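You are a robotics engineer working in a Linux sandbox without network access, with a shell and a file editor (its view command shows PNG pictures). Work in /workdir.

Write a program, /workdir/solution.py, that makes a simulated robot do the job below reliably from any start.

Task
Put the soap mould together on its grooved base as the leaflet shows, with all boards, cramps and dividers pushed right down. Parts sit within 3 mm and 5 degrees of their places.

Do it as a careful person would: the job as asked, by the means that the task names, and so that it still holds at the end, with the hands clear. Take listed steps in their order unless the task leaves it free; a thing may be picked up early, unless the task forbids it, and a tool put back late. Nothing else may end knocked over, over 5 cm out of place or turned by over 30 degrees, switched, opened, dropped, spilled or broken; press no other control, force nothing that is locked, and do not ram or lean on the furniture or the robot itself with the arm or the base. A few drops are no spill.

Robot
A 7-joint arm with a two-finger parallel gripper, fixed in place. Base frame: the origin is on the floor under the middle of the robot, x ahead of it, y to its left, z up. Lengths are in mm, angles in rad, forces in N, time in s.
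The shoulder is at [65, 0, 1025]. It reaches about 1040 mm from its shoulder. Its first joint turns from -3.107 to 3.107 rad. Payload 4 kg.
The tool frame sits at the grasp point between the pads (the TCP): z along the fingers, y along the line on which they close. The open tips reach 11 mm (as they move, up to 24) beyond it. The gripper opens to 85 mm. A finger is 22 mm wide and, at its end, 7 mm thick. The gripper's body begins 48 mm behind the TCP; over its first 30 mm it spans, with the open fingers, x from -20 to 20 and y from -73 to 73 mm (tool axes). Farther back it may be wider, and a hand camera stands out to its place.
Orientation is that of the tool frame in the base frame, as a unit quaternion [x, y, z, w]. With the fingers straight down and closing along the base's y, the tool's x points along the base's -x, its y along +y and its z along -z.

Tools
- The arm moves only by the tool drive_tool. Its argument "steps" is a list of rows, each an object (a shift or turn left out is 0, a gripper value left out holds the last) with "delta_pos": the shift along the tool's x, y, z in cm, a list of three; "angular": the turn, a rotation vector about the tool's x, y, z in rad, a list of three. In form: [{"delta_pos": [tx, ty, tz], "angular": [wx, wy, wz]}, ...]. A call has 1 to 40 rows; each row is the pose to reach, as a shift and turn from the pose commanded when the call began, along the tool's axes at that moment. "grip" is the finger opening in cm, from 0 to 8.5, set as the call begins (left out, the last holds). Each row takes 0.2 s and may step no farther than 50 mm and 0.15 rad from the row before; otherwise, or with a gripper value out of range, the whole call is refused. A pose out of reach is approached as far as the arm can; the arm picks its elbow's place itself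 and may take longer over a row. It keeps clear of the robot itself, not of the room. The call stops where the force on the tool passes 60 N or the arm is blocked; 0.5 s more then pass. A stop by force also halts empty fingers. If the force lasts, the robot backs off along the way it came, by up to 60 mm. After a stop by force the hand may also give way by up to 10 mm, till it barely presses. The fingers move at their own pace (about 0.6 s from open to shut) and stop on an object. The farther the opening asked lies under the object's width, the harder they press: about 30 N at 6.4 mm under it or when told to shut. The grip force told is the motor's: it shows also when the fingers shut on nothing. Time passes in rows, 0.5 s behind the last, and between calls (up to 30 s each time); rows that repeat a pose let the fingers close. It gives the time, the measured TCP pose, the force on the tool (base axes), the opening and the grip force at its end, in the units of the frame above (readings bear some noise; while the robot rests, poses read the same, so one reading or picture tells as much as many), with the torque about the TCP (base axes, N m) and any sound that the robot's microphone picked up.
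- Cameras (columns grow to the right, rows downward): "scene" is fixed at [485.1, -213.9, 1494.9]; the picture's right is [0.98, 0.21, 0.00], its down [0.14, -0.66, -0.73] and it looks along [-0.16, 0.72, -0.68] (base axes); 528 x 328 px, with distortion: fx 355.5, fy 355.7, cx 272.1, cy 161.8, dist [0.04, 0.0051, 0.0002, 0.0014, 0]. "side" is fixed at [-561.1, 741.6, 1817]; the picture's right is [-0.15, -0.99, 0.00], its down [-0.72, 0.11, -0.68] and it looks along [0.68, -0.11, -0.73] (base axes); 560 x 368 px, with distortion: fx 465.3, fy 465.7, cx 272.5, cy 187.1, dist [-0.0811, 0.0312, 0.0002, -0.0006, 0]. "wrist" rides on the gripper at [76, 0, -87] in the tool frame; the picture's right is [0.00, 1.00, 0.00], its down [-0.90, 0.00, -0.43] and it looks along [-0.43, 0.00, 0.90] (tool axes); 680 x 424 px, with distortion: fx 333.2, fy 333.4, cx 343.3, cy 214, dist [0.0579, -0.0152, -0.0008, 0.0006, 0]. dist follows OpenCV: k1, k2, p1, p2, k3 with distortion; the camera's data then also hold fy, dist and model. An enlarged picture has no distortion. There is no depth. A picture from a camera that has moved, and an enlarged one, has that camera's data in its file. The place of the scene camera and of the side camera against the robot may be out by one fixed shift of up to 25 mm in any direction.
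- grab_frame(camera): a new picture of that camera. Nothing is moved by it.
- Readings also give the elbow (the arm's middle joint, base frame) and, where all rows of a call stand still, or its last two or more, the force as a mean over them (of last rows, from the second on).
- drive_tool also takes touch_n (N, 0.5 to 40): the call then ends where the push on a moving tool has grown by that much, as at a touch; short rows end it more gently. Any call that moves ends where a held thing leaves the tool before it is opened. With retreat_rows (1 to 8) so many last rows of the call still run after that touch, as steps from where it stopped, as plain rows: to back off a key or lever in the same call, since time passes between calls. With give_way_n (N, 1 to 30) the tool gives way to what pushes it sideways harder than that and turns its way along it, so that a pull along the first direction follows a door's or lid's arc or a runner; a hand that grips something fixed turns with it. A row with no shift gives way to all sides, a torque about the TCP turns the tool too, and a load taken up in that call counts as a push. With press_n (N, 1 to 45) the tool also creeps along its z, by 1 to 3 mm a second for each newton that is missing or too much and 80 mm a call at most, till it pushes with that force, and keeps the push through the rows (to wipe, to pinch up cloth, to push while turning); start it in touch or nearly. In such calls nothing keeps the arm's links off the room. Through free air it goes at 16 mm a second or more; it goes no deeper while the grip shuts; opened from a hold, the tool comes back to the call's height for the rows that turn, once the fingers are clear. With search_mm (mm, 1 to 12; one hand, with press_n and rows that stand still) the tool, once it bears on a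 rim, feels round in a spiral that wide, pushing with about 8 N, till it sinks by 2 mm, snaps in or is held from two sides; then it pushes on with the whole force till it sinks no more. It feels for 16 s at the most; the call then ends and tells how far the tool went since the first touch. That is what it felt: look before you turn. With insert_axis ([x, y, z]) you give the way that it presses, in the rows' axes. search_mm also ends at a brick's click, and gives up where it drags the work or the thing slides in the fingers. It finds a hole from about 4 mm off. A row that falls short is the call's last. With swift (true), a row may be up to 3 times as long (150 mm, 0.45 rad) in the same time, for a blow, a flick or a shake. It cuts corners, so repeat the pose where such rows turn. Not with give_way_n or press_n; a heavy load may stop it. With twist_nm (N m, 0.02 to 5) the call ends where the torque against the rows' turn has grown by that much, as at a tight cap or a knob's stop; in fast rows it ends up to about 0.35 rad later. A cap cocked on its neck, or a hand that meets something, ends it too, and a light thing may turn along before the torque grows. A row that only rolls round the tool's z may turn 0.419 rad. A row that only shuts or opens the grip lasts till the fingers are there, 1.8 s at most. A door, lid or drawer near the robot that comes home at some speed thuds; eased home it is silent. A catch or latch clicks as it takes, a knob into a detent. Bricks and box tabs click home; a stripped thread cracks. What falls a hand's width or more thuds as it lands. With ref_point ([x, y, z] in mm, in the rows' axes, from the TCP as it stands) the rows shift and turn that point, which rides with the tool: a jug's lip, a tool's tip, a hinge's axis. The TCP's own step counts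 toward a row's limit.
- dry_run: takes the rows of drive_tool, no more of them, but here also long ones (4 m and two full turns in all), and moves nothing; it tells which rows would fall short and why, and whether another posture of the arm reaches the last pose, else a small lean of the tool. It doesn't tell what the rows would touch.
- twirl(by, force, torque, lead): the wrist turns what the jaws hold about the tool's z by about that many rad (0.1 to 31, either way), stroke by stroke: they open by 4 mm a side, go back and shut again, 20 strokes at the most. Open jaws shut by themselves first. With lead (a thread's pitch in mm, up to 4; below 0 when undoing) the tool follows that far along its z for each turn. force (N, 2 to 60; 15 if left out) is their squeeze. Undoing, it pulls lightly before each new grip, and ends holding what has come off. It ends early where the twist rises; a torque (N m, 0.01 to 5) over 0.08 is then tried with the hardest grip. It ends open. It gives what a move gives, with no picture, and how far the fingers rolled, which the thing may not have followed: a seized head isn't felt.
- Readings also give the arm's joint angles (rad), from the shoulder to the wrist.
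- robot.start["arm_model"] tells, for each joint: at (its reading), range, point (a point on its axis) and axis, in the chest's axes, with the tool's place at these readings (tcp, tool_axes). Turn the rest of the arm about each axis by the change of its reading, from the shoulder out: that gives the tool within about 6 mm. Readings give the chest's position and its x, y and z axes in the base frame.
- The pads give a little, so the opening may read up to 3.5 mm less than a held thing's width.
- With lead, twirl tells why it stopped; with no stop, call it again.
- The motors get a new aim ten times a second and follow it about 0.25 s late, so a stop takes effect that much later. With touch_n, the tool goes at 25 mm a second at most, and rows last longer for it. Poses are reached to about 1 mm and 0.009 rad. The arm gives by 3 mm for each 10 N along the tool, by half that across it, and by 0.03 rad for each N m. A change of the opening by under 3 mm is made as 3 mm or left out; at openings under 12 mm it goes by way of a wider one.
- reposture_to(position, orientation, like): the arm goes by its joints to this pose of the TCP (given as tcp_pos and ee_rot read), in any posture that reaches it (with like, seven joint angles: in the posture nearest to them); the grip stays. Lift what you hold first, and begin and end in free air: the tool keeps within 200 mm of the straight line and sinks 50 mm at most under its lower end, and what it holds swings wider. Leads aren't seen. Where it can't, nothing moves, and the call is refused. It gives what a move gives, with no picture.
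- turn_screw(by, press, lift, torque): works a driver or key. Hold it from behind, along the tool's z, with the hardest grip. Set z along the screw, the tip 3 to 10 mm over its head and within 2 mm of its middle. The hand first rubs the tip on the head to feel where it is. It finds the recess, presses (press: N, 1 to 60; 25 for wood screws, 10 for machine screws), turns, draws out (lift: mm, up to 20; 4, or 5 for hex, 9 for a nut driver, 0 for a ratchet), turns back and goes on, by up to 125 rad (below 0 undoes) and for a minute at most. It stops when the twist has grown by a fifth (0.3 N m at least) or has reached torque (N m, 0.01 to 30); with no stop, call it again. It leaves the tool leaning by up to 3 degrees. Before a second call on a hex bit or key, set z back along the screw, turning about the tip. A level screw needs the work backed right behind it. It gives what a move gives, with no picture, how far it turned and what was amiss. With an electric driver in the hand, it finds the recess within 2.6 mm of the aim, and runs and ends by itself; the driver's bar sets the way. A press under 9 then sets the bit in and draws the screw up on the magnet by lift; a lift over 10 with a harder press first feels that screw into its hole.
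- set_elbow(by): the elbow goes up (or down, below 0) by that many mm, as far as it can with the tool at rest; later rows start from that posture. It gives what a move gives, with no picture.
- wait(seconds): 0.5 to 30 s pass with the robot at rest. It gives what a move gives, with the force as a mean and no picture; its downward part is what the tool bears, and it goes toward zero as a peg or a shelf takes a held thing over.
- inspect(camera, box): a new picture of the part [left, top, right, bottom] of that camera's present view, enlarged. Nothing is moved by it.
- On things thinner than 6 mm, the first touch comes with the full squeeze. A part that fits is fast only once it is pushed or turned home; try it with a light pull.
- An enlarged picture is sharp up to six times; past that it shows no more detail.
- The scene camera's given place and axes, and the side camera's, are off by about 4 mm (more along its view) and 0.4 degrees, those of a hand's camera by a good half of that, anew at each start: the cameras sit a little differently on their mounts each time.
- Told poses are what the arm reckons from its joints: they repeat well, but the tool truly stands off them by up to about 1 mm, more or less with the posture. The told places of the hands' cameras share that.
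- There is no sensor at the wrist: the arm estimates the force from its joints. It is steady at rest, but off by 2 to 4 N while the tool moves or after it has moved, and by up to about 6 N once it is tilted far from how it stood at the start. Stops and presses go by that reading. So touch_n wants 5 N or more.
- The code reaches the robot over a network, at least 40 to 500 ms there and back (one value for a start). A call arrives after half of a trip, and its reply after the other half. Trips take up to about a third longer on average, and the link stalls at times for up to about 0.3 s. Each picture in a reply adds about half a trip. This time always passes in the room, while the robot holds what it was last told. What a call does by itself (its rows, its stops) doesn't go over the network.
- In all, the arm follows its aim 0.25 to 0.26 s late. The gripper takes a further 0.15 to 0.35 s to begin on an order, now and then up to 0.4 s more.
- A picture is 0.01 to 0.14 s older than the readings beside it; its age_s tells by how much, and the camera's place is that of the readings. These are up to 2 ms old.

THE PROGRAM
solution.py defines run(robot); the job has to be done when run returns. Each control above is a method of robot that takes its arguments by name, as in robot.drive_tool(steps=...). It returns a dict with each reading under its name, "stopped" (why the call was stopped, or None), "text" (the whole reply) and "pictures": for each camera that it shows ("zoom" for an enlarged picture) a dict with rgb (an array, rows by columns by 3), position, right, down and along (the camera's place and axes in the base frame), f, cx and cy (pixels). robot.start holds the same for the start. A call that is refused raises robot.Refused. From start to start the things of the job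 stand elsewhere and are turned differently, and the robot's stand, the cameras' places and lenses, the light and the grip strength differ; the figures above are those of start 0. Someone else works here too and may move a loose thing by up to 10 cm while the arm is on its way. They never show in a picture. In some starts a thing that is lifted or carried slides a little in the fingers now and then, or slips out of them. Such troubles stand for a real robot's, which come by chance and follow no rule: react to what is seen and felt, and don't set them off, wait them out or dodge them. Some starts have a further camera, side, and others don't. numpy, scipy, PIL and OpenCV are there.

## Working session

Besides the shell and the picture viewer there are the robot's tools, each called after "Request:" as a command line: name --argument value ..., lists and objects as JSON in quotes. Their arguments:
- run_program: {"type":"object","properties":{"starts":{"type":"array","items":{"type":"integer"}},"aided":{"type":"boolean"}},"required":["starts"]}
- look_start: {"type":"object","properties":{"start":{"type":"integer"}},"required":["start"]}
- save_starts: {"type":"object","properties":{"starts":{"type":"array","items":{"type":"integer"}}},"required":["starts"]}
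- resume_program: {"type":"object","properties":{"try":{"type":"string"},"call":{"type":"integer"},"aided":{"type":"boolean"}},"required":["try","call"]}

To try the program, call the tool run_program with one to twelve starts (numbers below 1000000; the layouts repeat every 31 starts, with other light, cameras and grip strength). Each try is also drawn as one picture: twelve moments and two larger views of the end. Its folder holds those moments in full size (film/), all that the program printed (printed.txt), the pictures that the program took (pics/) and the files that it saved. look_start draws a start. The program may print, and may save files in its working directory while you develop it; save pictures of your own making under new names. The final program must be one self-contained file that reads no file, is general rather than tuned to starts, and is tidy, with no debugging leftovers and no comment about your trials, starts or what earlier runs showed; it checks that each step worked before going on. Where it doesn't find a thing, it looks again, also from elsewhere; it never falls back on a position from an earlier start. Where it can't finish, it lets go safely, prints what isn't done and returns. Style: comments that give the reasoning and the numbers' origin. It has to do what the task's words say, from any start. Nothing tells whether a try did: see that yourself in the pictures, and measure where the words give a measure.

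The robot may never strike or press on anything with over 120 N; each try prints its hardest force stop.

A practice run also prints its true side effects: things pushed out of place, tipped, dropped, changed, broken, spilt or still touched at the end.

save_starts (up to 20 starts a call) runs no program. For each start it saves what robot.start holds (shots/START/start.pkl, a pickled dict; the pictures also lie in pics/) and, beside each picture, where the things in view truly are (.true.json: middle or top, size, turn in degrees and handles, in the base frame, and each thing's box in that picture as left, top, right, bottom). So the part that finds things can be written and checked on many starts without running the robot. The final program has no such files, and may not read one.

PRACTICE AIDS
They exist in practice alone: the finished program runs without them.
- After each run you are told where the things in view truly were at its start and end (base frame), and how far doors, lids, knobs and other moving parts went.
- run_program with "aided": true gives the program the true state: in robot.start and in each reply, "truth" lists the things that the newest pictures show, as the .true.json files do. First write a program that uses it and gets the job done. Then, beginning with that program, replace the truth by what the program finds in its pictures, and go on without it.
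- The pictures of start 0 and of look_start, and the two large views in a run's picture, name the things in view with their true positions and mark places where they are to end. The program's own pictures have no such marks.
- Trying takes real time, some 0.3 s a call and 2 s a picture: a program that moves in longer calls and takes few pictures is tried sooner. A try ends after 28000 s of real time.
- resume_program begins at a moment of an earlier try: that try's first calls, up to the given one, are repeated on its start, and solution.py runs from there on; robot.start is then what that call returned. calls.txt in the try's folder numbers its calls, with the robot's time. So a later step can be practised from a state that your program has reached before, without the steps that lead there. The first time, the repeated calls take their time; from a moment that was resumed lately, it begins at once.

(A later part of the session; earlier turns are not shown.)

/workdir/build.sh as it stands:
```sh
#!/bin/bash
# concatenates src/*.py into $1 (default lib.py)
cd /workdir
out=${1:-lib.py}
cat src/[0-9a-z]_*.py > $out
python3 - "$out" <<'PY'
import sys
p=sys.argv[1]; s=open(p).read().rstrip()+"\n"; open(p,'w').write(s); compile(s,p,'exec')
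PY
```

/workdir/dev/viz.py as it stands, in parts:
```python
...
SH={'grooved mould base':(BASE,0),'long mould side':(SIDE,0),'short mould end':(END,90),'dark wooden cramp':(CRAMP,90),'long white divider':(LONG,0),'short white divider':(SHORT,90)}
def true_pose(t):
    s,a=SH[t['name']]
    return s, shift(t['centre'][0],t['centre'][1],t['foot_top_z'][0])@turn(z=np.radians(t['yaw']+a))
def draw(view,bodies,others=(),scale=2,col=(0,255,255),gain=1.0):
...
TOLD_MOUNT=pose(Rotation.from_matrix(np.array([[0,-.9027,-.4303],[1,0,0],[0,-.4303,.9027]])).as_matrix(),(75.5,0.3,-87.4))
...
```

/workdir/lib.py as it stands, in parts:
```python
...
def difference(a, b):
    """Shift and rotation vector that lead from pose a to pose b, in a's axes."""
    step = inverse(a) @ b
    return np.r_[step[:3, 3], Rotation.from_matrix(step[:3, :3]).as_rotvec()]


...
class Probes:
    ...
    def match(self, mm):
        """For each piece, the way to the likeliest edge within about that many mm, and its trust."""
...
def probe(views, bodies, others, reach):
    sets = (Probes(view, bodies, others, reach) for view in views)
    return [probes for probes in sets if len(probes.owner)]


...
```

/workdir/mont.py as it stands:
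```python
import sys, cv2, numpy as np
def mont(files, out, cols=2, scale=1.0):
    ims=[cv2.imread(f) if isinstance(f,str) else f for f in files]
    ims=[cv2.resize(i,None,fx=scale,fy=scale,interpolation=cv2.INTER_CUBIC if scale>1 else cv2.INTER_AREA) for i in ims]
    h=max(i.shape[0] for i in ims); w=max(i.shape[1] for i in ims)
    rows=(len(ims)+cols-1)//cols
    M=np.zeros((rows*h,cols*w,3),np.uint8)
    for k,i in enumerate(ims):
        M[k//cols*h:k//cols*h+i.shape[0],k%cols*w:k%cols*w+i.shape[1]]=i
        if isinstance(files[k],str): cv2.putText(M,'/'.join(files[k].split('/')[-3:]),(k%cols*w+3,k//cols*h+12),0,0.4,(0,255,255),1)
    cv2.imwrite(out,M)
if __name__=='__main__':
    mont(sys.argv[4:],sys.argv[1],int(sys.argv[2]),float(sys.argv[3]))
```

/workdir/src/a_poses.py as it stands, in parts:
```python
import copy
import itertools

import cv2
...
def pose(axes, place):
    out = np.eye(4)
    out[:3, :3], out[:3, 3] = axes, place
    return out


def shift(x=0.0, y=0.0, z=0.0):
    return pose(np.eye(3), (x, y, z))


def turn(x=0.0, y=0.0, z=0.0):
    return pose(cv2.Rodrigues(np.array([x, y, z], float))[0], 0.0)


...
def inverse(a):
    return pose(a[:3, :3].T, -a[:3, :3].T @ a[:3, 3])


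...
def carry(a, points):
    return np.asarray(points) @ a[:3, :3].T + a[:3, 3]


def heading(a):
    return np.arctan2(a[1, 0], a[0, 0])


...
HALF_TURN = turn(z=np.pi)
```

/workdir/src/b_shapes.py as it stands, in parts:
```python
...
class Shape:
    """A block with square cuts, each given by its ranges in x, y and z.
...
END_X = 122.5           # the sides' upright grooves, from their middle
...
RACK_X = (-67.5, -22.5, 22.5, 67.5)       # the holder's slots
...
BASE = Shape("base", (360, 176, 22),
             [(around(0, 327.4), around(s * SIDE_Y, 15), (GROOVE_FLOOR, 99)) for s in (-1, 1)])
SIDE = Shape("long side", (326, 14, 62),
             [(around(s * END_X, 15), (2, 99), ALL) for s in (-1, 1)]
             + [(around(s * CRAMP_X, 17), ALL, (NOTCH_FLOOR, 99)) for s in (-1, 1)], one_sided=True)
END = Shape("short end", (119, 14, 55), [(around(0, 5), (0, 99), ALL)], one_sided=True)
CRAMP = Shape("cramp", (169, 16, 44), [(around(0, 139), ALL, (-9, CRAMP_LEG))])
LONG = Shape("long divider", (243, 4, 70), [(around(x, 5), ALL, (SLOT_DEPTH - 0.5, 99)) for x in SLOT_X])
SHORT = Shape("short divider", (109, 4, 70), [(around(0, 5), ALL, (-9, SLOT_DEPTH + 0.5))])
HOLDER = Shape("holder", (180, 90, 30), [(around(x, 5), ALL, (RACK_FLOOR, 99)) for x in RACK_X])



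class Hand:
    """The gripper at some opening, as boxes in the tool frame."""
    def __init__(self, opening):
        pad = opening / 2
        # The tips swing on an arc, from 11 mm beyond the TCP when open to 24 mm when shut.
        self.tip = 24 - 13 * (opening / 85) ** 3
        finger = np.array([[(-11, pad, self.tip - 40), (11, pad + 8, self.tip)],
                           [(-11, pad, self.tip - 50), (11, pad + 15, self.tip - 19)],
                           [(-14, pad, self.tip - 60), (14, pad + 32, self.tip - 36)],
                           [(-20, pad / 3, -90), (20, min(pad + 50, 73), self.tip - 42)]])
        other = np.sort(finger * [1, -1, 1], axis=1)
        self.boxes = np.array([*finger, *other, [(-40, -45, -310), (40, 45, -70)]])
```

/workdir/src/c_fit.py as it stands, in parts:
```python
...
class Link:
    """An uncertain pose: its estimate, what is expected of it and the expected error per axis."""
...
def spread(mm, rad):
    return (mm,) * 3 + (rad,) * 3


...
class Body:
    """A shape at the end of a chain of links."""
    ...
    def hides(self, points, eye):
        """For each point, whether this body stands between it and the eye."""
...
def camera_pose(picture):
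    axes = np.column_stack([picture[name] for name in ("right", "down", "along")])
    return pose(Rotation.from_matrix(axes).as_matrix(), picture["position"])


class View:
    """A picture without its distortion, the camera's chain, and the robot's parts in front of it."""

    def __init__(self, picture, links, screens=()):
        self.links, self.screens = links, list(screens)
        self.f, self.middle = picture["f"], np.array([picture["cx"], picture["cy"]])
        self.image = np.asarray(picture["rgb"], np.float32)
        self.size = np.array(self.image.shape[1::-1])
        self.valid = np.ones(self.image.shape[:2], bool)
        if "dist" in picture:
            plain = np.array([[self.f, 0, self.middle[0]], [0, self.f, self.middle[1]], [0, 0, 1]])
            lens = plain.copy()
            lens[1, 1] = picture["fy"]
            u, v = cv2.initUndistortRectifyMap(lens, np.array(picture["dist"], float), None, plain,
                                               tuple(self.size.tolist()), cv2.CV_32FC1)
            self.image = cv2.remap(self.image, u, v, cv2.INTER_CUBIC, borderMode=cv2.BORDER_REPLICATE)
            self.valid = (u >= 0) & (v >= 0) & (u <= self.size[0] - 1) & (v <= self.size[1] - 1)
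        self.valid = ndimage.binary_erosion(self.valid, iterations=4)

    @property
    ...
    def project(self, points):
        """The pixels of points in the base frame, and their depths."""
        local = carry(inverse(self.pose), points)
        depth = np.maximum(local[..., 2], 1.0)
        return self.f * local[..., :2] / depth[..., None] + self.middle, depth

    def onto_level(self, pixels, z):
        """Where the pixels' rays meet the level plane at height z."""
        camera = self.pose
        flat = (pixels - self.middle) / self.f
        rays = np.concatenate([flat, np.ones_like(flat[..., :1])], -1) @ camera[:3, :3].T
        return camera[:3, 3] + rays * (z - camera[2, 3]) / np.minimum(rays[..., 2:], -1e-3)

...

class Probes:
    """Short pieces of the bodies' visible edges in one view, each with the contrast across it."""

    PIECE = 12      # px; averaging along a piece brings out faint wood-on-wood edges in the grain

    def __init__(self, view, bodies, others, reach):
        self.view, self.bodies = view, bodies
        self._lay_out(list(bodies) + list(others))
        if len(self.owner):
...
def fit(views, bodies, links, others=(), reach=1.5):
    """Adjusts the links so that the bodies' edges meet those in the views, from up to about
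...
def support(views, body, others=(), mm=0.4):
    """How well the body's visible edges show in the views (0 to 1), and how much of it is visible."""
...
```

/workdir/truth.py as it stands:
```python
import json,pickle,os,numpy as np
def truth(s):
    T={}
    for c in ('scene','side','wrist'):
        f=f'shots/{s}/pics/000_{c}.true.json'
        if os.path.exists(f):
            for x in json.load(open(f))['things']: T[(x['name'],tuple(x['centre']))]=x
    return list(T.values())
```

View /workdir/tmp/a.png

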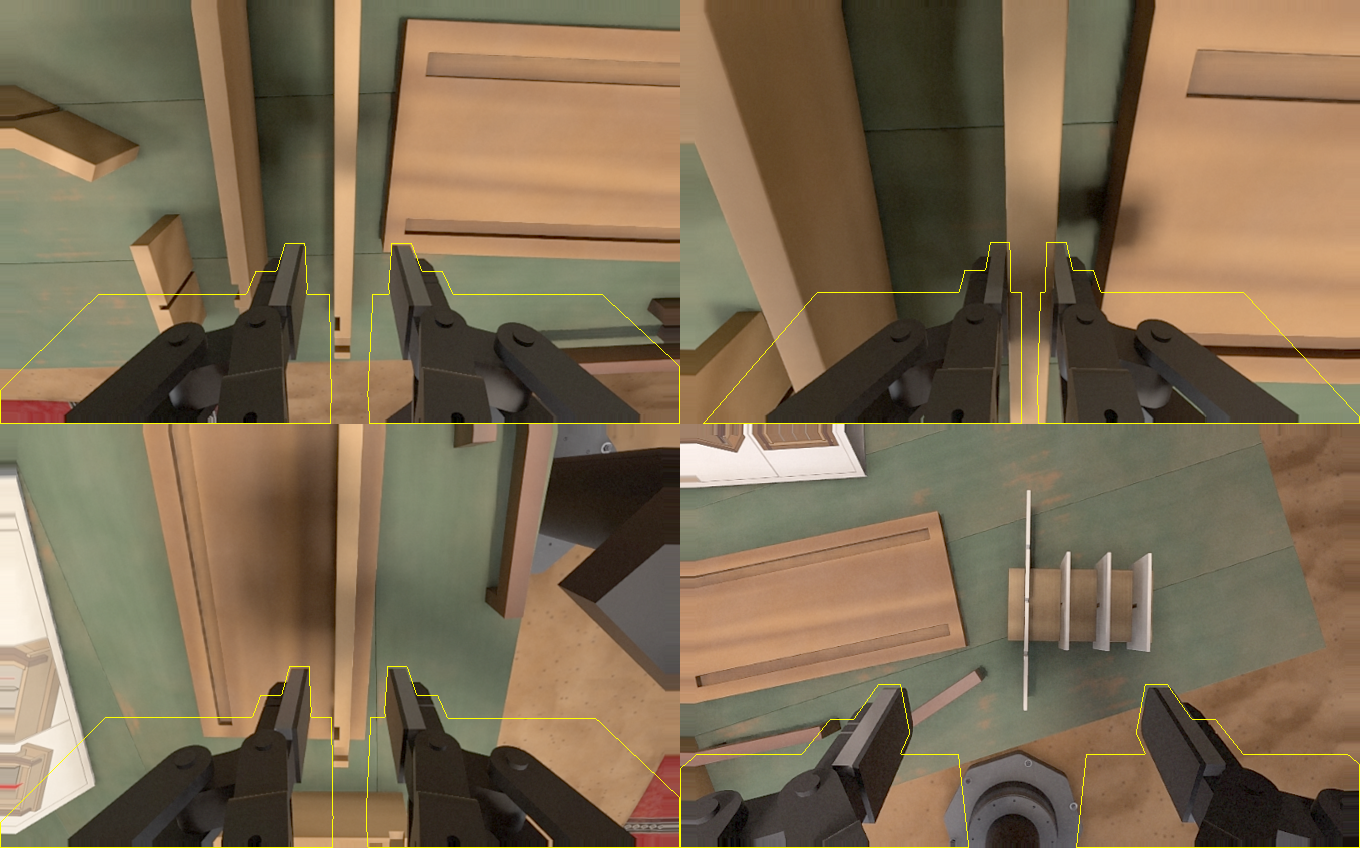

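```bash
cd /workdir && python3 - <<'EOF'
s=open('src/b_shapes.py').read()
a=s.index("        finger = np.array(["); b=s.index("        other = np.sort")
s=s[:a]+'''        finger = np.array([[(-11, pad, self.tip - 40), (11, pad + 8, self.tip)],
                           [(-11, pad, self.tip - 50), (11, pad + 15, self.tip - 17)],
                           [(-14, pad, self.tip - 60), (14, pad + 26, self.tip - 38)],
                           [(-20, pad, -90), (20, min(pad + 38, 73), self.tip - 48)],
                           [(-20, pad, -90), (20, min(pad + 55, 73), self.tip - 66)]])
'''+s[b:]
s=s.rstrip()+"\n\n\n"
s=s.replace("for x in RACK_X])\n\n\n\nclass","for x in RACK_X])\n\n\nclass")
open('src/b_shapes.py','w').write(s)
s=open('src/a_poses.py').read()
s=s.replace("import copy\nimport itertools\n","import functools\nimport itertools\n")
open('src/a_poses.py','w').write(s)
s=open('src/c_fit.py').read()
s=s.replace('''    """A picture without its distortion, the camera's chain, and the robot's parts in front of it."""

    def __init__(self, picture, links, screens=()):
        self.links, self.screens = links, list(screens)
''','''    """A picture without its distortion, and the chain of links that leads to its camera."""

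    def __init__(self, picture, links, hand=None):
        self.links = links
''')
s=s.replace('''        self.valid = ndimage.binary_erosion(self.valid, iterations=4)
''','''        if hand:
            coarse = np.moveaxis(np.mgrid[2:self.size[0]:4, 2:self.size[1]:4], 0, -1)
            behind = hand.hides(self.pose[:3, 3] + 300 * self.rays(coarse.reshape(-1, 2)),
                                self.pose[:3, 3]).reshape(coarse.shape[:2]).T
            self.valid &= cv2.resize(behind.astype(np.float32), tuple(self.size.tolist())) < 0.5
        self.valid = ndimage.binary_erosion(self.valid, iterations=4)
''')
a=s.index("    def onto_level"); b=s.index("class Probes")
s=s[:a]+'''    def rays(self, pixels):
        flat = (pixels - self.middle) / self.f
        return np.concatenate([flat, np.ones_like(flat[..., :1])], -1) @ self.pose[:3, :3].T

    def onto_level(self, pixels, z):
        """Where the pixels' rays meet the level plane at height z."""
        eye, rays = self.pose[:3, 3], self.rays(pixels)
        return eye + rays * (z - eye[2]) / np.minimum(rays[..., 2:], -1e-3)

    def cells(self, points):
        """The rows and columns of points; those outside fall on the picture's invalid rim."""
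        pixels = np.clip(np.rint(self.project(points)[0]), 0, self.size - 1).astype(int)
        return pixels[..., 1], pixels[..., 0]

    def sees(self, points, bodies=()):
        """For each point, whether it is in the picture and hidden by neither hand nor bodies."""
        seen = self.valid[self.cells(points)]
        for body in bodies:
            seen[seen] = ~body.hides(points[seen], self.pose[:3, 3])
        return seen

    def colours(self, pixels):
        grid = pixels.reshape(len(pixels), -1, 2).astype(np.float32)
        out = cv2.remap(self.image, grid, None, cv2.INTER_LINEAR, borderMode=cv2.BORDER_REPLICATE)
        return out.reshape(pixels.shape[:-1] + (3,))

    @functools.cached_property
    def redness(self):
        """About -0.08 on the green bench, 0 on the white dividers and over 0.15 on all wood."""
        red, green, _ = cv2.split(cv2.GaussianBlur(self.image, (0, 0), 0.8))
        return (red - green) / (red + green + 8)

    @functools.cached_property
    def segments(self):
        """Straight lines in brightness and in hue (dark wood differs from the bench only in hue)."""
        planes = 16 * np.sqrt(self.image[..., 0].clip(0)), 100 + 400 * self.redness
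        found = [cv2.createLineSegmentDetector().detect(plane.clip(0, 255).astype(np.uint8))[0]
                 for plane in planes]
        return np.concatenate([np.zeros((0, 2, 2))]
                              + [lines.reshape(-1, 2, 2) for lines in found if lines is not None])

    @functools.cached_property
    def slopes(self):
        """How clearly an edge runs near each pixel (0 to 1), with its normal's angle doubled."""
        image = np.log(cv2.GaussianBlur(self.image, (0, 0), 0.7).clip(0) + 20)
        slope = cv2.Sobel(image, -1, 1, 0) / 8 + 1j * cv2.Sobel(image, -1, 0, 1) / 8
        doubled = ndimage.gaussian_filter((slope ** 2).sum(2), 1.3)
        return doubled / (abs(doubled) + 0.04 ** 2)


'''+s[b:]
open('src/c_fit.py','w').write(s)
EOF
cat > src/d_find.py <<'EOF'
# ---------------------------------------------------------------------------------------------
# Finding: a part's top face is a level rectangle of known size, height and colour
# ---------------------------------------------------------------------------------------------

def rectangles(views, length, width, z):
    """Middles (x + iy) and directions of the rectangles at height z that have one of the views'
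    straight lines on a long edge."""
    middles, directions = [np.zeros(0, complex)], [np.zeros(0, complex)]
    for view in views:
        for first, last in view.onto_level(view.segments, z) @ [1, 1j, 0]:
            size = abs(last - first)
            if 25 + 0.1 * length < size < 1.1 * length:
                along = (last - first) / size
                slack = abs(length - size) / 2 + 2
                places = np.arange(-slack, slack, 2.5) + np.array([[0.5j], [-0.5j]]) * width
                middles.append((first + last) / 2 + along * places.ravel())
                directions.append(np.full(places.size, along))
    return np.concatenate(middles), np.concatenate(directions)


def at_level(flat, z):
    return np.stack([flat.real, flat.imag, np.full(flat.shape, z)], -1)


def coloured(views, points, white):
    """For each row of points, the share that shows wood, or a divider's white."""
    hits = seen = 0.0
    for view in views:
        cells = view.cells(points)
        if white:
            bench = np.median(view.image[::8, ::8, 2])
            fitting = (abs(view.redness[cells]) < 0.11) & (view.image[cells][..., 2] > 1.7 * bench)
        else:
            fitting = view.redness[cells] > 0.07
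        hits, seen = hits + (fitting & view.valid[cells]), seen + view.valid[cells]
    return ((hits + 0.04) / (seen + 0.1)).mean(-1)


def outlined(views, flat, along, z):
    """For each row of points (x + iy), how well edges run through them in the given direction."""
    hits = seen = 0.0
    points, ahead = at_level(flat, z), at_level(flat + along, z)
    for view in views:
        cells = view.cells(points)
        run = (view.project(ahead)[0] - view.project(points)[0]) @ [1, -1j] + 1e-9
        fitting = np.maximum(-(view.slopes[cells] * (run / abs(run)) ** 2).real, 0)
        hits, seen = hits + fitting * view.valid[cells], seen + view.valid[cells]
    return ((hits + 0.03) / (seen + 0.1)).mean(-1)


def top_faces(views, length, width, z, white=False, count=5):
    """The likeliest places of such a face: (score, pose of its middle), the best first."""
    middles, along = (column[:, None] for column in rectangles(views, length, width, z))
    stations = np.linspace(-0.47, 0.47, 14) * length
    inside = middles + along * (stations + 0.2j * width * (-1) ** np.arange(14))
    score = coloured(views, at_level(inside, z), white)
    middles, along, score = (column[score > 0.55] for column in (middles, along, score))
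    for sign in (-1, 1):
        edge = middles + along * (stations + 0.5j * sign * width)
        end = middles + along * (0.5 * sign * length + 1j * width * np.linspace(-0.3, 0.3, 5))
        score = score * outlined(views, edge, along, z) * (0.5 + outlined(views, end, 1j * along, z) / 2)
    found = []
    while len(found) < count and score.max(initial=0) > 0.1:
        best = score.argmax()
        middle, direction = middles[best, 0], along[best, 0]
        found.append((score[best], shift(middle.real, middle.imag, z) @ turn(z=np.angle(direction))))
        apart = (middles[:, 0] - middle) / direction
        score[(abs(apart.real) < length / 3) & (abs(apart.imag) < 3 + width / 3)] = 0
    return found


def face_grooves(views, body):
    """Turns a board that is grooved on one face the right way round: seen from above, the
    grooves are dark gaps in its bright top."""
    shape, link = body.shape, body.links[-1]
    gaps = [(x, 4.5, shape.height) for x in (-END_X, END_X)] if shape is SIDE else [(0, 3.5, shape.height)]
    darker = 0.0
    for view, gap in itertools.product(views, gaps):
        pair = carry(body.pose, [gap, np.multiply(gap, (1, -1, 1))])
        if view.sees(pair).all():
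            darker += np.diff(view.colours(view.project(pair)[0])[:, 0])[0]
    if darker < 0:
        link.value, link.expected = link.value @ HALF_TURN, link.expected @ HALF_TURN
    return abs(darker)


EOF
./build.sh; cat > dev/t4.py <<'EOF'
from viz import *
from truth import truth
import time,sys
ON=(3,3,0.05,1e-4,1e-4,0.03)
for s in (0,4,7,12,13,26,30,20):
    L=pickle.load(open(f'runs/013_start{s}/log.pkl','rb'))
    mount=Link(TOLD_MOUNT,spread(2.5,0.005))
    t=time.time()
    views=[];hands=[]
    for l in [L[i] for i in (0,1,2,3)]:
        h=Link(camera_pose(l['pic'])@inverse(TOLD_MOUNT),spread(0.5,0.0015)); hands.append(h)
        views.append(View(l['pic'],[h,mount],Body(Hand(l['w']),[h])))
    T=[true_pose(x) for x in truth(s) if x['name'] in SH]
    c=sorted((f for z in range(720,805,4) for f in top_faces(views,360,176,z,count=1)),key=lambda f:-f[0])
    tb=[p for sh,p in T if sh is BASE][0]
    print('start',s,'base',[(round(a,2),(p[:3,3]-tb[:3,3]-[0,0,22]).round().tolist()) for a,p in c[:2]],round(time.time()-t,1))
    table=Link(shift(*c[0][1][:3,3])@shift(z=-22),(1e-3,1e-3,10,1e-3,1e-3,1e-6))
    base=Body(BASE,[table,Link(turn(z=heading(c[0][1])),ON)])
    fit(views,[base],[table,base.links[1],mount]+hands,reach=4)
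    found=[base]
    for sh,n,lev in ((SIDE,2,0),(CRAMP,2,0),(END,2,0),(LONG,1,8),(SHORT,3,8)):
        c=top_faces(views,sh.length,sh.width,table.value[2,3]+lev+sh.height,sh.width==4,n+4)
        out=[]
        for a,p in c:
            b=Body(sh,[table,Link(inverse(table.value)@p@shift(z=-sh.height),ON)])
            fit(views,[b],[b.links[1]],found,reach=2.5)
            d=face_grooves(views,b) if sh.one_sided else 0
            sup=support(views,b,found)
            e=min(np.linalg.norm(q[:3,3]-b.pose[:3,3]) for s2,q in T if s2 is sh)
            out.append((sup[0],b,'%s%.2f/%.2f/e%.0f'%('*' if e<8 else '',a,sup[0],e)+('/d%d'%d if d else '')))
        print('  ',sh.name,' '.join(o[2] for o in out))
        found+=[o[1] for o in out if o[2][0]=='*']
        fit(views,found,[table,mount]+[b.links[1] for b in found]+hands,reach=2)
    print('  time',round(time.time()-t,1))
EOF
python3 dev/t4.py
```

```text
start 0 base [(np.float64(0.79), [1.0, 0.0, 0.0]), (np.float64(0.77), [2.0, 1.0, -4.0])] 10.1
   long side *0.63/0.79/e1/d498 *0.60/0.87/e1/d469 0.32/0.32/e213/d97 0.28/0.32/e242/d13 0.27/0.23/e251/d76 0.22/0.29/e193/d73
   cramp *0.64/0.68/e1 *0.54/0.66/e2 0.33/0.41/e107 0.31/0.33/e213 0.28/0.32/e229 0.27/0.27/e139
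   short end *0.76/0.90/e1/d404 *0.69/0.86/e2/d417 0.31/0.37/e121/d1 0.27/0.40/e193/d14 0.25/0.33/e208/d2 0.25/0.41/e205/d9
   long divider *0.44/0.88/e2 0.12/0.57/e86
   short divider *0.64/0.75/e2 *0.53/0.73/e2 *0.49/0.57/e2 0.35/0.85/e79 0.29/0.53/e44 0.28/0.56/e71 0.16/0.40/e334
  time 12.0
start 4 base [(np.float64(0.65), [4.0, -5.0, -3.0]), (np.float64(0.64), [3.0, -4.0, 1.0])] 9.3
   long side *0.70/0.66/e4/d647 0.65/0.48/e10/d430 0.40/0.31/e239/d8 0.39/0.40/e216/d33 0.28/0.35/e216/d49 0.23/0.24/e230/d35
   cramp *0.62/0.71/e4 *0.34/0.78/e3 0.31/0.51/e65 0.29/0.44/e232 0.28/0.54/e48 0.25/0.50/e250
   short end *0.70/0.83/e5/d264 *0.69/0.88/e4/d474 0.28/0.47/e196/d9 0.27/0.33/e11/d3 0.24/0.35/e650/d13 0.24/0.28/e222/d357
   long divider *0.41/0.85/e4 0.20/0.30/e407 0.18/0.36/e332 0.16/0.26/e397 0.12/0.29/e477
   short divider *0.65/0.73/e4 *0.64/0.82/e4 *0.49/0.54/e5 0.34/0.68/e80 0.33/0.73/e79 0.33/0.53/e42 0.24/0.21/e320
  time 11.3
start 7 base [(np.float64(0.78), [1.0, 2.0, -5.0]), (np.float64(0.76), [1.0, 0.0, -1.0])] 6.8
   long side *0.47/0.85/e5/d469 *0.41/0.74/e5/d284 0.33/0.25/e257/d10 0.31/0.41/e253/d178 0.24/0.21/e256/d78 0.22/0.39/e266/d107
   cramp *0.65/0.71/e5 *0.37/0.69/e5 0.29/0.45/e126 0.24/0.41/e111 0.24/0.29/e230 0.23/0.29/e258
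   short end *0.72/0.82/e5/d333 *0.61/0.75/e5/d248 0.33/0.47/e297/d23 0.28/0.46/e344/d12 0.23/0.46/e183/d94 0.22/0.27/e146/d64
   long divider *0.42/0.80/e5 0.18/0.23/e290 0.13/0.21/e445
   short divider *0.64/0.58/e5 *0.59/0.77/e5 *0.57/0.62/e5 0.32/0.71/e76 0.32/0.61/e80 0.30/0.60/e44 0.21/0.17/e321
  time 8.5
start 12 base [(np.float64(0.76), [0.0, 0.0, 1.0]), (np.float64(0.76), [1.0, 0.0, -3.0])] 7.5
   long side *0.56/0.81/e1/d676 *0.51/0.75/e1/d479 0.44/0.30/e249/d22 0.33/0.34/e243/d43 0.31/0.27/e221/d30 0.30/0.37/e219/d85
   cramp *0.54/0.77/e1 *0.50/0.76/e1 0.33/0.46/e166 0.31/0.49/e121 0.29/0.54/e150 0.27/0.56/e103
   short end *0.72/0.80/e1/d319 *0.71/0.88/e1/d300 0.32/0.35/e99/d6 0.28/0.42/e173/d97 0.26/0.30/e74/d24 0.26/0.34/e111/d26
   long divider *0.49/0.85/e1 0.21/0.35/e294 0.18/0.29/e369
   short divider *0.61/0.71/e1 *0.58/0.64/e1 *0.53/0.50/e1 0.33/0.68/e81 0.33/0.55/e45 0.32/0.66/e81 0.20/0.19/e340
  time 9.2
start 13 base [(np.float64(0.76), [-1.0, -2.0, 2.0]), (np.float64(0.75), [-1.0, -2.0, -2.0])] 8.7
   long side *0.65/0.87/e2/d508 *0.63/0.79/e2/d551 0.39/0.40/e240/d2 0.31/0.34/e10/d319 0.26/0.31/e261/d21 0.23/0.32/e256/d3
   cramp *0.57/0.74/e1 *0.48/0.79/e1 0.37/0.47/e154 0.30/0.30/e537 0.24/0.24/e286 0.22/0.22/e202
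   short end *0.75/0.84/e1/d422 0.34/0.40/e498/d10 0.32/0.49/e158/d33 0.32/0.19/e173/d67 0.29/0.38/e130/d38 0.28/0.30/e507/d21
   long divider *0.39/0.77/e1 0.18/0.34/e365 0.16/0.25/e941 *0.14/0.46/e5 0.11/0.22/e251
   short divider *0.51/0.64/e1 *0.48/0.61/e2 0.37/0.33/e285 0.31/0.15/e601 0.30/0.90/e80 *0.29/0.72/e1 0.29/0.85/e44
  time 10.7
start 26 base [(np.float64(0.72), [0.0, 0.0, 2.0]), (np.float64(0.69), [1.0, 0.0, 6.0])] 6.8
   long side *0.63/0.74/e1/d405 *0.57/0.76/e1/d716 0.41/0.27/e265/d55 0.29/0.31/e260/d151 0.24/0.24/e227/d33 0.21/0.33/e206/d77
   cramp *0.47/0.70/e1 0.33/0.46/e97 0.33/0.59/e98 0.29/0.32/e112 0.25/0.42/e228 0.24/0.42/e118
   short end *0.68/0.87/e1/d435 *0.67/0.77/e1/d187 0.31/0.50/e49/d10 0.28/0.34/e216/d13 0.27/0.28/e438/d2 0.27/0.24/e644/d86
   long divider *0.43/0.77/e1 *0.43/0.44/e4 0.15/0.24/e389 0.12/0.68/e124 0.11/0.27/e419
   short divider *0.38/0.41/e3 0.35/0.42/e415 0.29/0.86/e82 0.29/0.80/e68 0.27/0.85/e45 0.23/0.48/e50 0.20/0.23/e598
  time 8.5
start 30 base [(np.float64(0.73), [-2.0, -0.0, -1.0]), (np.float64(0.71), [-3.0, 0.0, -5.0])] 6.0
   long side *0.68/0.62/e4/d707 *0.52/0.51/e7/d254 0.35/0.38/e235/d81 0.32/0.30/e209/d30 0.28/0.24/e281/d20 0.28/0.37/e206/d80
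   cramp *0.67/0.68/e4 *0.35/0.63/e4 0.32/0.52/e79 0.29/0.46/e107 0.27/0.33/e71 0.27/0.54/e142
   short end *0.61/0.77/e4/d223 *0.60/0.84/e4/d249 0.32/0.44/e48/d22 0.30/0.78/e83/d98 0.30/0.69/e180/d97 0.28/0.48/e143/d85
   long divider *0.39/0.79/e4 0.13/0.27/e306 0.12/0.29/e447 0.11/0.27/e425 0.11/0.27/e341
   short divider *0.61/0.67/e4 *0.59/0.58/e4 *0.56/0.74/e4 0.33/0.71/e81 0.32/0.65/e81 0.31/0.56/e45 0.19/0.46/e332
  time 8.0
start 20 base [(np.float64(0.76), [0.0, -1.0, 0.0]), (np.float64(0.75), [-0.0, -1.0, 4.0])] 7.4
   long side *0.64/0.83/e1/d509 *0.62/0.81/e1/d427 0.36/0.42/e251/d20 0.29/0.31/e232/d1 0.26/0.44/e236/d77 0.22/0.28/e256/d65
   cramp *0.63/0.67/e1 *0.41/0.72/e1 0.34/0.69/e121 0.29/0.60/e137 0.26/0.29/e214 0.26/0.31/e510
   short end *0.76/0.85/e1/d320 0.29/0.47/e183/d35 0.28/0.43/e524/d2 0.28/0.49/e128/d99 0.28/0.38/e520/d23 0.26/0.39/e219/d14
   long divider *0.43/0.86/e1 0.10/0.29/e152 0.10/0.41/e109
   short divider *0.56/0.86/e1 *0.50/0.37/e1 *0.46/0.51/e1 0.40/0.35/e270 0.34/0.87/e80 0.33/0.64/e72 0.30/0.64/e44
  time 9.1
```

```bash
cd /workdir && cat > dev/t5.py <<'EOF'
from viz import *
from truth import truth
np.set_printoptions(suppress=True,precision=2,linewidth=170)
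ON=(5,5,0.05,1e-4,1e-4,0.03)
crops=[]
for s in (0,4,7,12,13,26,30,20):
    L=pickle.load(open(f'runs/013_start{s}/log.pkl','rb'))
    mount=Link(TOLD_MOUNT,spread(2.5,0.005))
    views=[];hands=[]
    for l in L[:7]:
        h=Link(camera_pose(l['pic'])@inverse(TOLD_MOUNT),spread(0.5,0.0015)); hands.append(h)
        views.append(View(l['pic'],[h,mount],Body(Hand(l['w']),[h])))
    T=[true_pose(x) for x in truth(s) if x['name'] in SH]
    tb=[p for sh,p in T if sh is BASE][0]
    table=Link(shift(*tb[:3,3]),(1e-3,1e-3,10,1e-3,1e-3,1e-6))
    B=[Body(sh,[table,Link(inverse(table.value)@p,ON)]) for sh,p in T]
    links=[table,mount]+[b.links[1] for b in B]+hands
    fit(views,B[:1],links,reach=6)
    fit(views,B,links,reach=4)
    for b in B:
        if b.shape.one_sided: face_grooves(views,b)
    for r in (3,2): sd=fit(views,B,links,reach=r)
    E=np.array([b.pose[:3,3]-p[:3,3] for b,(sh,p) in zip(B,T)])
    print(s,'mount',difference(TOLD_MOUNT,mount.value)*spread(1,1000),'sd',sd[mount]*spread(1,1000),'err',E.mean(0),E.std(0),'hands',np.array([difference(h.expected,h.value)*spread(1,1000) for h in hands]).std(0))
    v=views[1]; w=L[1]['w']
    pad=Shape('pad',(22,7,37.5))
    v.valid[:]=True; v.valid[[0,-1]]=False; v.valid[:,[0,-1]]=False
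    v.image=255*(np.median([x.image for x in views],0).clip(0)/255)**0.5
    im=draw(v,[Body(pad,[hands[1],Link(shift(0,k*(w/2+3.5),11-37.5),ON)]) for k in (-1,1)],scale=2.5)
    crops.append(np.hstack([im[630:930,380:620],im[630:930,1110:1350]]))
    S=pickle.load(open(f'shots/{s}/start.pkl','rb'))
    if s in (0,13): print(S['chest position'],S['chest axes'],S['arm_model'])
mont(crops,'tmp/a.png',4)
EOF
python3 dev/t5.py
```

```text
0 mount [-1.39 -0.19  0.63 -2.83  1.27  0.68] sd [0.38 0.42 1.34 0.82 0.74 1.21] err [ 0.22 -0.63 -2.04] [0.48 0.5  0.16] hands [0.17 0.34 0.21 0.66 0.81 0.43]
[-0.2, -0.1, 1024.7] [[1.0, -0.0003, 0.0], [0.0003, 1.0, 0.0], [0.0, 0.0, 1.0]] {'at': [1.58965, 0.34208, -0.14573, 1.64323, 0.05341, 1.16082, 1.39295], 'range': [[-3.05433, 3.05433], [-2.19911, 2.19911], [-3.05433, 3.05433], [0.03491, 2.53073], [-3.05433, 3.05433], [-2.04204, 2.04204], [-3.05433, 3.05433]], 'point': [[60.0, 0.0, -128.4], [65.4, 0.1, 0.0], [70.4, 70.8, 198.2], [62.8, 140.3, 396.7], [22.8, 327.4, 313.8], [5.5, 423.0, 271.6], [5.3, 422.9, 104.1]], 'axis': [[0.0, 0.0, 1.0], [-0.9998, -0.0189, 0.0], [0.0063, -0.3353, -0.9421], [-0.9867, -0.1554, 0.0487], [0.1618, -0.9025, 0.3991], [-0.9843, -0.1766, -0.0002], [-0.0003, 0.0005, 1.0]], 'slides': [False, False, False, False, False, False, False], 'tcp': [5.4, 422.8, -37.9], 'tool_axes': [[-1.0, 0.0002, -0.0003], [0.0002, 1.0, -0.0005], [0.0003, -0.0005, -1.0]]}
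4 mount [-2.33 -2.03 -1.83  0.17 -5.25  0.03] sd [0.4  0.39 1.29 0.82 0.78 1.17] err [ 0.55  0.15 -1.04] [0.51 0.42 0.14] hands [0.17 0.29 0.24 0.4  0.66 0.78]
7 mount [ 1.83  0.49 -2.2  -2.8  -1.82 -4.25] sd [0.38 0.39 1.3  0.78 0.73 1.17] err [ 0.81 -0.28 -3.13] [0.43 0.29 0.24] hands [0.18 0.17 0.18 0.71 0.82 0.6 ]
12 mount [ 1.08 -1.33 -0.07 -3.01 -1.62 -3.2 ] sd [0.38 0.39 1.3  0.78 0.73 1.18] err [-0.16  0.13 -1.16] [0.51 0.43 0.09] hands [0.16 0.3  0.14 0.49 0.93 0.73]
13 mount [ 0.61 -2.55 -1.33 -0.09 -1.68 -0.66] sd [0.38 0.44 1.33 0.89 0.74 1.21] err [0.1  0.16 0.13] [0.48 0.4  0.1 ] hands [0.17 0.17 0.2  0.71 0.5  0.71]
[0.1, 0.0, 1024.8] [[1.0, 0.0, 0.0], [0.0, 1.0, 0.0], [0.0, 0.0, 1.0]] {'at': [1.65387, 0.41452, -0.02356, 1.52961, 0.0103, 1.19625, 1.46224], 'range': [[-3.05433, 3.05433], [-2.19911, 2.19911], [-3.05433, 3.05433], [0.03491, 2.53073], [-3.05433, 3.05433], [-2.04204, 2.04204], [-3.05433, 3.05433]], 'point': [[60.0, 0.0, -128.4], [65.4, 0.4, 0.0], [64.7, 85.4, 192.6], [51.3, 169.2, 385.2], [24.0, 361.5, 309.2], [13.2, 459.5, 270.6], [13.0, 459.7, 103.2]], 'axis': [[0.0, 0.0, 1.0], [-0.9966, -0.083, 0.0], [0.0334, -0.4013, -0.9153], [-0.9945, -0.1044, 0.0095], [0.1006, -0.9257, 0.3647], [-0.9941, -0.1081, -0.0001], [0.0001, -0.0013, 1.0]], 'slides': [False, False, False, False, False, False, False], 'tcp': [13.0, 459.9, -38.9], 'tool_axes': [[-1.0, 0.0002, 0.0001], [0.0002, 1.0, 0.0013], [-0.0001, 0.0013, -1.0]]}
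26 mount [-1.44 -1.19 -0.07 -4.18  0.03  1.13] sd [0.39 0.41 1.31 0.82 0.76 1.19] err [-0.07  0.39  0.13] [0.34 0.38 0.23] hands [0.13 0.15 0.11 0.64 0.52 0.27]
30 mount [-0.41 -2.01 -1.47  1.69  1.28  2.31] sd [0.43 0.44 1.45 0.84 0.81 1.31] err [-0.21  0.1  -2.34] [0.22 0.42 0.22] hands [0.15 0.23 0.24 0.71 0.91 0.42]
20 mount [-0.12 -0.12  1.3  -0.13  0.39  0.4 ] sd [0.38 0.4  1.31 0.81 0.73 1.18] err [ 0.38 -0.5  -0.77] [0.45 0.49 0.07] hands [0.17 0.2  0.28 0.44 0.61 0.8 ]
```

View /workdir/tmp/a.png

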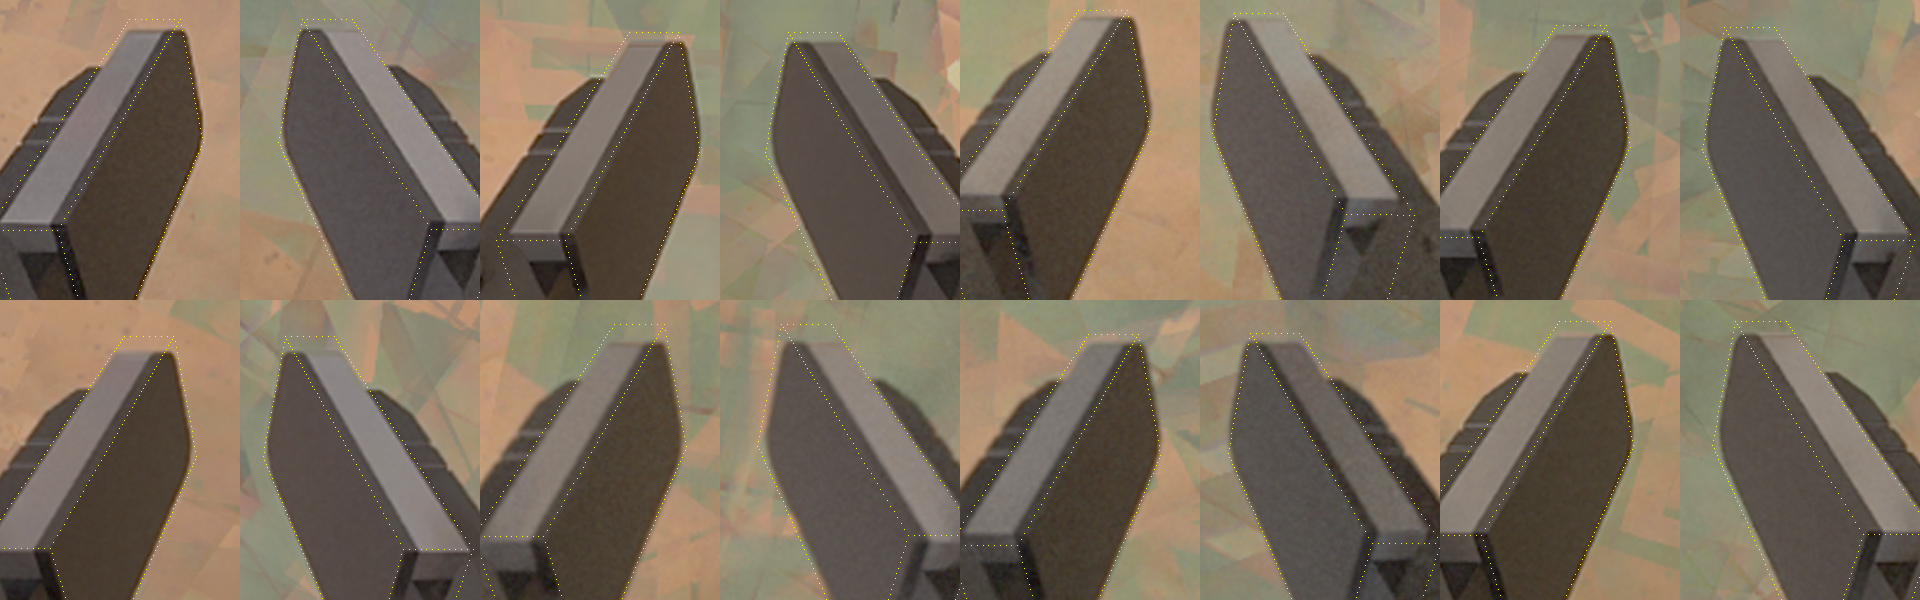

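```bash
cd /workdir && cat > dev/t5.py <<'EOF'
from viz import *
from truth import truth
np.set_printoptions(suppress=True,precision=2,linewidth=170)
ON=(5,5,0.05,1e-4,1e-4,0.03)
pad=Shape('pad',(22,6.5,37.5))
pad.edges=pad.edges[[not(e[0,2]==e[1,2]==37.5 and e[0,0]==e[1,0]) for e in pad.edges]]
R=[]
for s in (0,4,7,12,13,26,30,20):
    L=pickle.load(open(f'runs/013_start{s}/log.pkl','rb'))
    mount=Link(TOLD_MOUNT,spread(2.5,0.005))
    views=[];hands=[]
    for l in L[:7]:
        h=Link(camera_pose(l['pic'])@inverse(TOLD_MOUNT),spread(0.5,0.0015)); hands.append(h)
        views.append(View(l['pic'],[h,mount],Body(Hand(l['w']),[h])))
    T=[true_pose(x) for x in truth(s) if x['name'] in SH]
    tb=[p for sh,p in T if sh is BASE][0]
    table=Link(shift(*tb[:3,3]),(1e-3,1e-3,10,1e-3,1e-3,1e-6))
    B=[Body(sh,[table,Link(inverse(table.value)@p,ON)]) for sh,p in T]
    links=[table,mount]+[b.links[1] for b in B]+hands
    fit(views,B[:1],links,reach=6)
    fit(views,B,links,reach=4)
    for b in B:
        if b.shape.one_sided: face_grooves(views,b)
    fit(views,B,links,reach=3)
    w=np.mean([l['w'] for l in L])
    pads=[Body(pad,[Link(shift(0,k*(w/2+3.25),11-37.5),ON)]) for k in (-1,1)]
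    own=[View(l['pic'],[mount]) for l in L[:7:2]]
    for r in (2,1): sd=fit(views+own,B+pads,links,reach=r)
    E=np.array([b.pose[:3,3]-p[:3,3] for b,(sh,p) in zip(B,T)])
    print(s,round(w,2),'mount',difference(TOLD_MOUNT,mount.value)*spread(1,1000),'sd',sd[mount]*spread(1,1000),'err',E.mean(0),E.std(0))
    r={}
    for p in probe(own,pads,(),3):
        m,t=p.match(1.0)
        for e,a,b in zip(p.edge,m,t): r.setdefault(e,[]).append((a,b))
    R.append({e:(np.median([x[0] for x in v]),np.mean([x[1] for x in v])) for e,v in r.items()})
al=np.concatenate([carry(p.pose,p.shape.edges) for p in pads])
for e in sorted(R[0]): print(al[e].ravel().round(1),np.array([r.get(e,(0,0))[0] for r in R]),round(np.mean([r.get(e,(0,0))[1] for r in R]),2))
EOF
python3 dev/t5.py
```

```text
0 85.2 mount [-1.95  0.27 -0.14 -3.68  3.36  1.25] sd [0.05 0.04 0.02 0.41 0.39 0.3 ] err [ 0.28 -1.35 -0.94] [0.5  0.43 0.5 ]
4 85.2 mount [-3.04 -1.51 -2.26 -1.57 -3.74  1.09] sd [0.05 0.04 0.02 0.38 0.34 0.31] err [ 0.28 -0.62 -0.2 ] [0.4  0.44 0.11]
7 85.1 mount [ 1.73  1.54 -4.6  -1.29 -1.16 -4.43] sd [0.05 0.05 0.03 0.43 0.35 0.31] err [ 0.61 -0.3  -0.74] [0.44 0.25 0.23]
12 85.2 mount [ 0.68 -0.79 -0.69 -3.29 -0.55 -4.4 ] sd [0.07 0.05 0.02 0.48 0.47 0.34] err [-0.33 -0.2  -0.35] [0.67 0.4  0.04]
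13 85.1 mount [ 0.43 -2.62 -0.98 -0.47  0.33 -0.96] sd [0.05 0.04 0.02 0.4  0.34 0.3 ] err [ 0.22 -0.12  0.04] [0.56 0.4  0.21]
26 85.1 mount [-1.88 -1.39  0.74 -5.4   1.05  0.85] sd [0.07 0.06 0.03 0.62 0.54 0.36] err [-0.32  0.38 -0.5 ] [0.39 0.37 0.11]
30 85.3 mount [-0.61 -1.42 -3.09  1.07  1.92  1.31] sd [0.08 0.07 0.03 0.67 0.57 0.38] err [-0.74 -0.1  -0.65] [0.3  0.34 0.3 ]
20 85.2 mount [-0.8   0.13  1.19 -0.42  1.86  0.39] sd [0.05 0.04 0.02 0.37 0.34 0.3 ] err [ 0.15 -0.63 -0.59] [0.5  0.5  0.18]
[-11.  -49.1 -26.5  11.  -49.1 -26.5] [-3.59 -4.03 -1.17 -2.78 -2.6  -3.69 -3.27 -2.95] 0.48
[-11.  -42.6 -26.5  11.  -42.6 -26.5] [-0.11 -0.13 -0.21 -0.05 -0.07 -0.23 -0.24 -0.15] 0.8
[-11.  -42.6  11.   11.  -42.6  11. ] [0.12 0.11 0.44 0.13 0.21 0.45 0.31 0.14] 0.92
[-11.  -49.1 -26.5 -11.  -42.6 -26.5] [0.14 0.37 0.11 0.13 0.31 0.16 0.18 0.17] 0.74
[ 11.  -49.1 -26.5  11.  -42.6 -26.5] [-0.13 -0.06 -0.22 -0.08 -0.22 -0.07 -0.12 -0.18] 0.84
[-11.  -42.6 -26.5 -11.  -42.6  11. ] [0.03 0.01 0.15 0.08 0.09 0.17 0.08 0.09] 0.96
[ 11.  -49.1 -26.5  11.  -49.1  11. ] [0.13 0.12 0.11 0.14 0.13 0.05 0.16 0.14] 0.88
[ 11.  -42.6 -26.5  11.  -42.6  11. ] [-0.16 -0.13 -0.18 -0.16 -0.14 -0.08  0.01 -0.12] 0.71
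[-11.   42.6 -26.5  11.   42.6 -26.5] [-0.   -0.09  0.18  0.01  0.1   0.1   0.07  0.08] 0.78
[-11.   42.6  11.   11.   42.6  11. ] [-0.05 -0.08 -0.08 -0.07 -0.1  -0.38 -0.12 -0.01] 0.9
[-11.   49.1 -26.5  11.   49.1 -26.5] [2.01 1.96 1.42 3.28 3.59 1.3  3.23 2.16] 0.45
[-11.   42.6 -26.5 -11.   49.1 -26.5] [-0.12 -0.27  0.62 -0.03 -0.34  0.13  0.66 -0.04] 0.75
[ 11.   42.6 -26.5  11.   49.1 -26.5] [ 0.01 -0.09 -0.13 -0.03 -0.14 -0.32 -0.39 -0.13] 0.81
[-11.   42.6 -26.5 -11.   42.6  11. ] [ 0.   -0.02 -0.11  0.04 -0.05 -0.16 -0.06 -0.03] 0.95
[ 11.   42.6 -26.5  11.   42.6  11. ] [ 0.06  0.14  0.01  0.14  0.13  0.06 -0.14  0.06] 0.64
[ 11.   49.1 -26.5  11.   49.1  11. ] [-0.15 -0.14 -0.14 -0.13 -0.14 -0.18 -0.15 -0.17] 0.87
```

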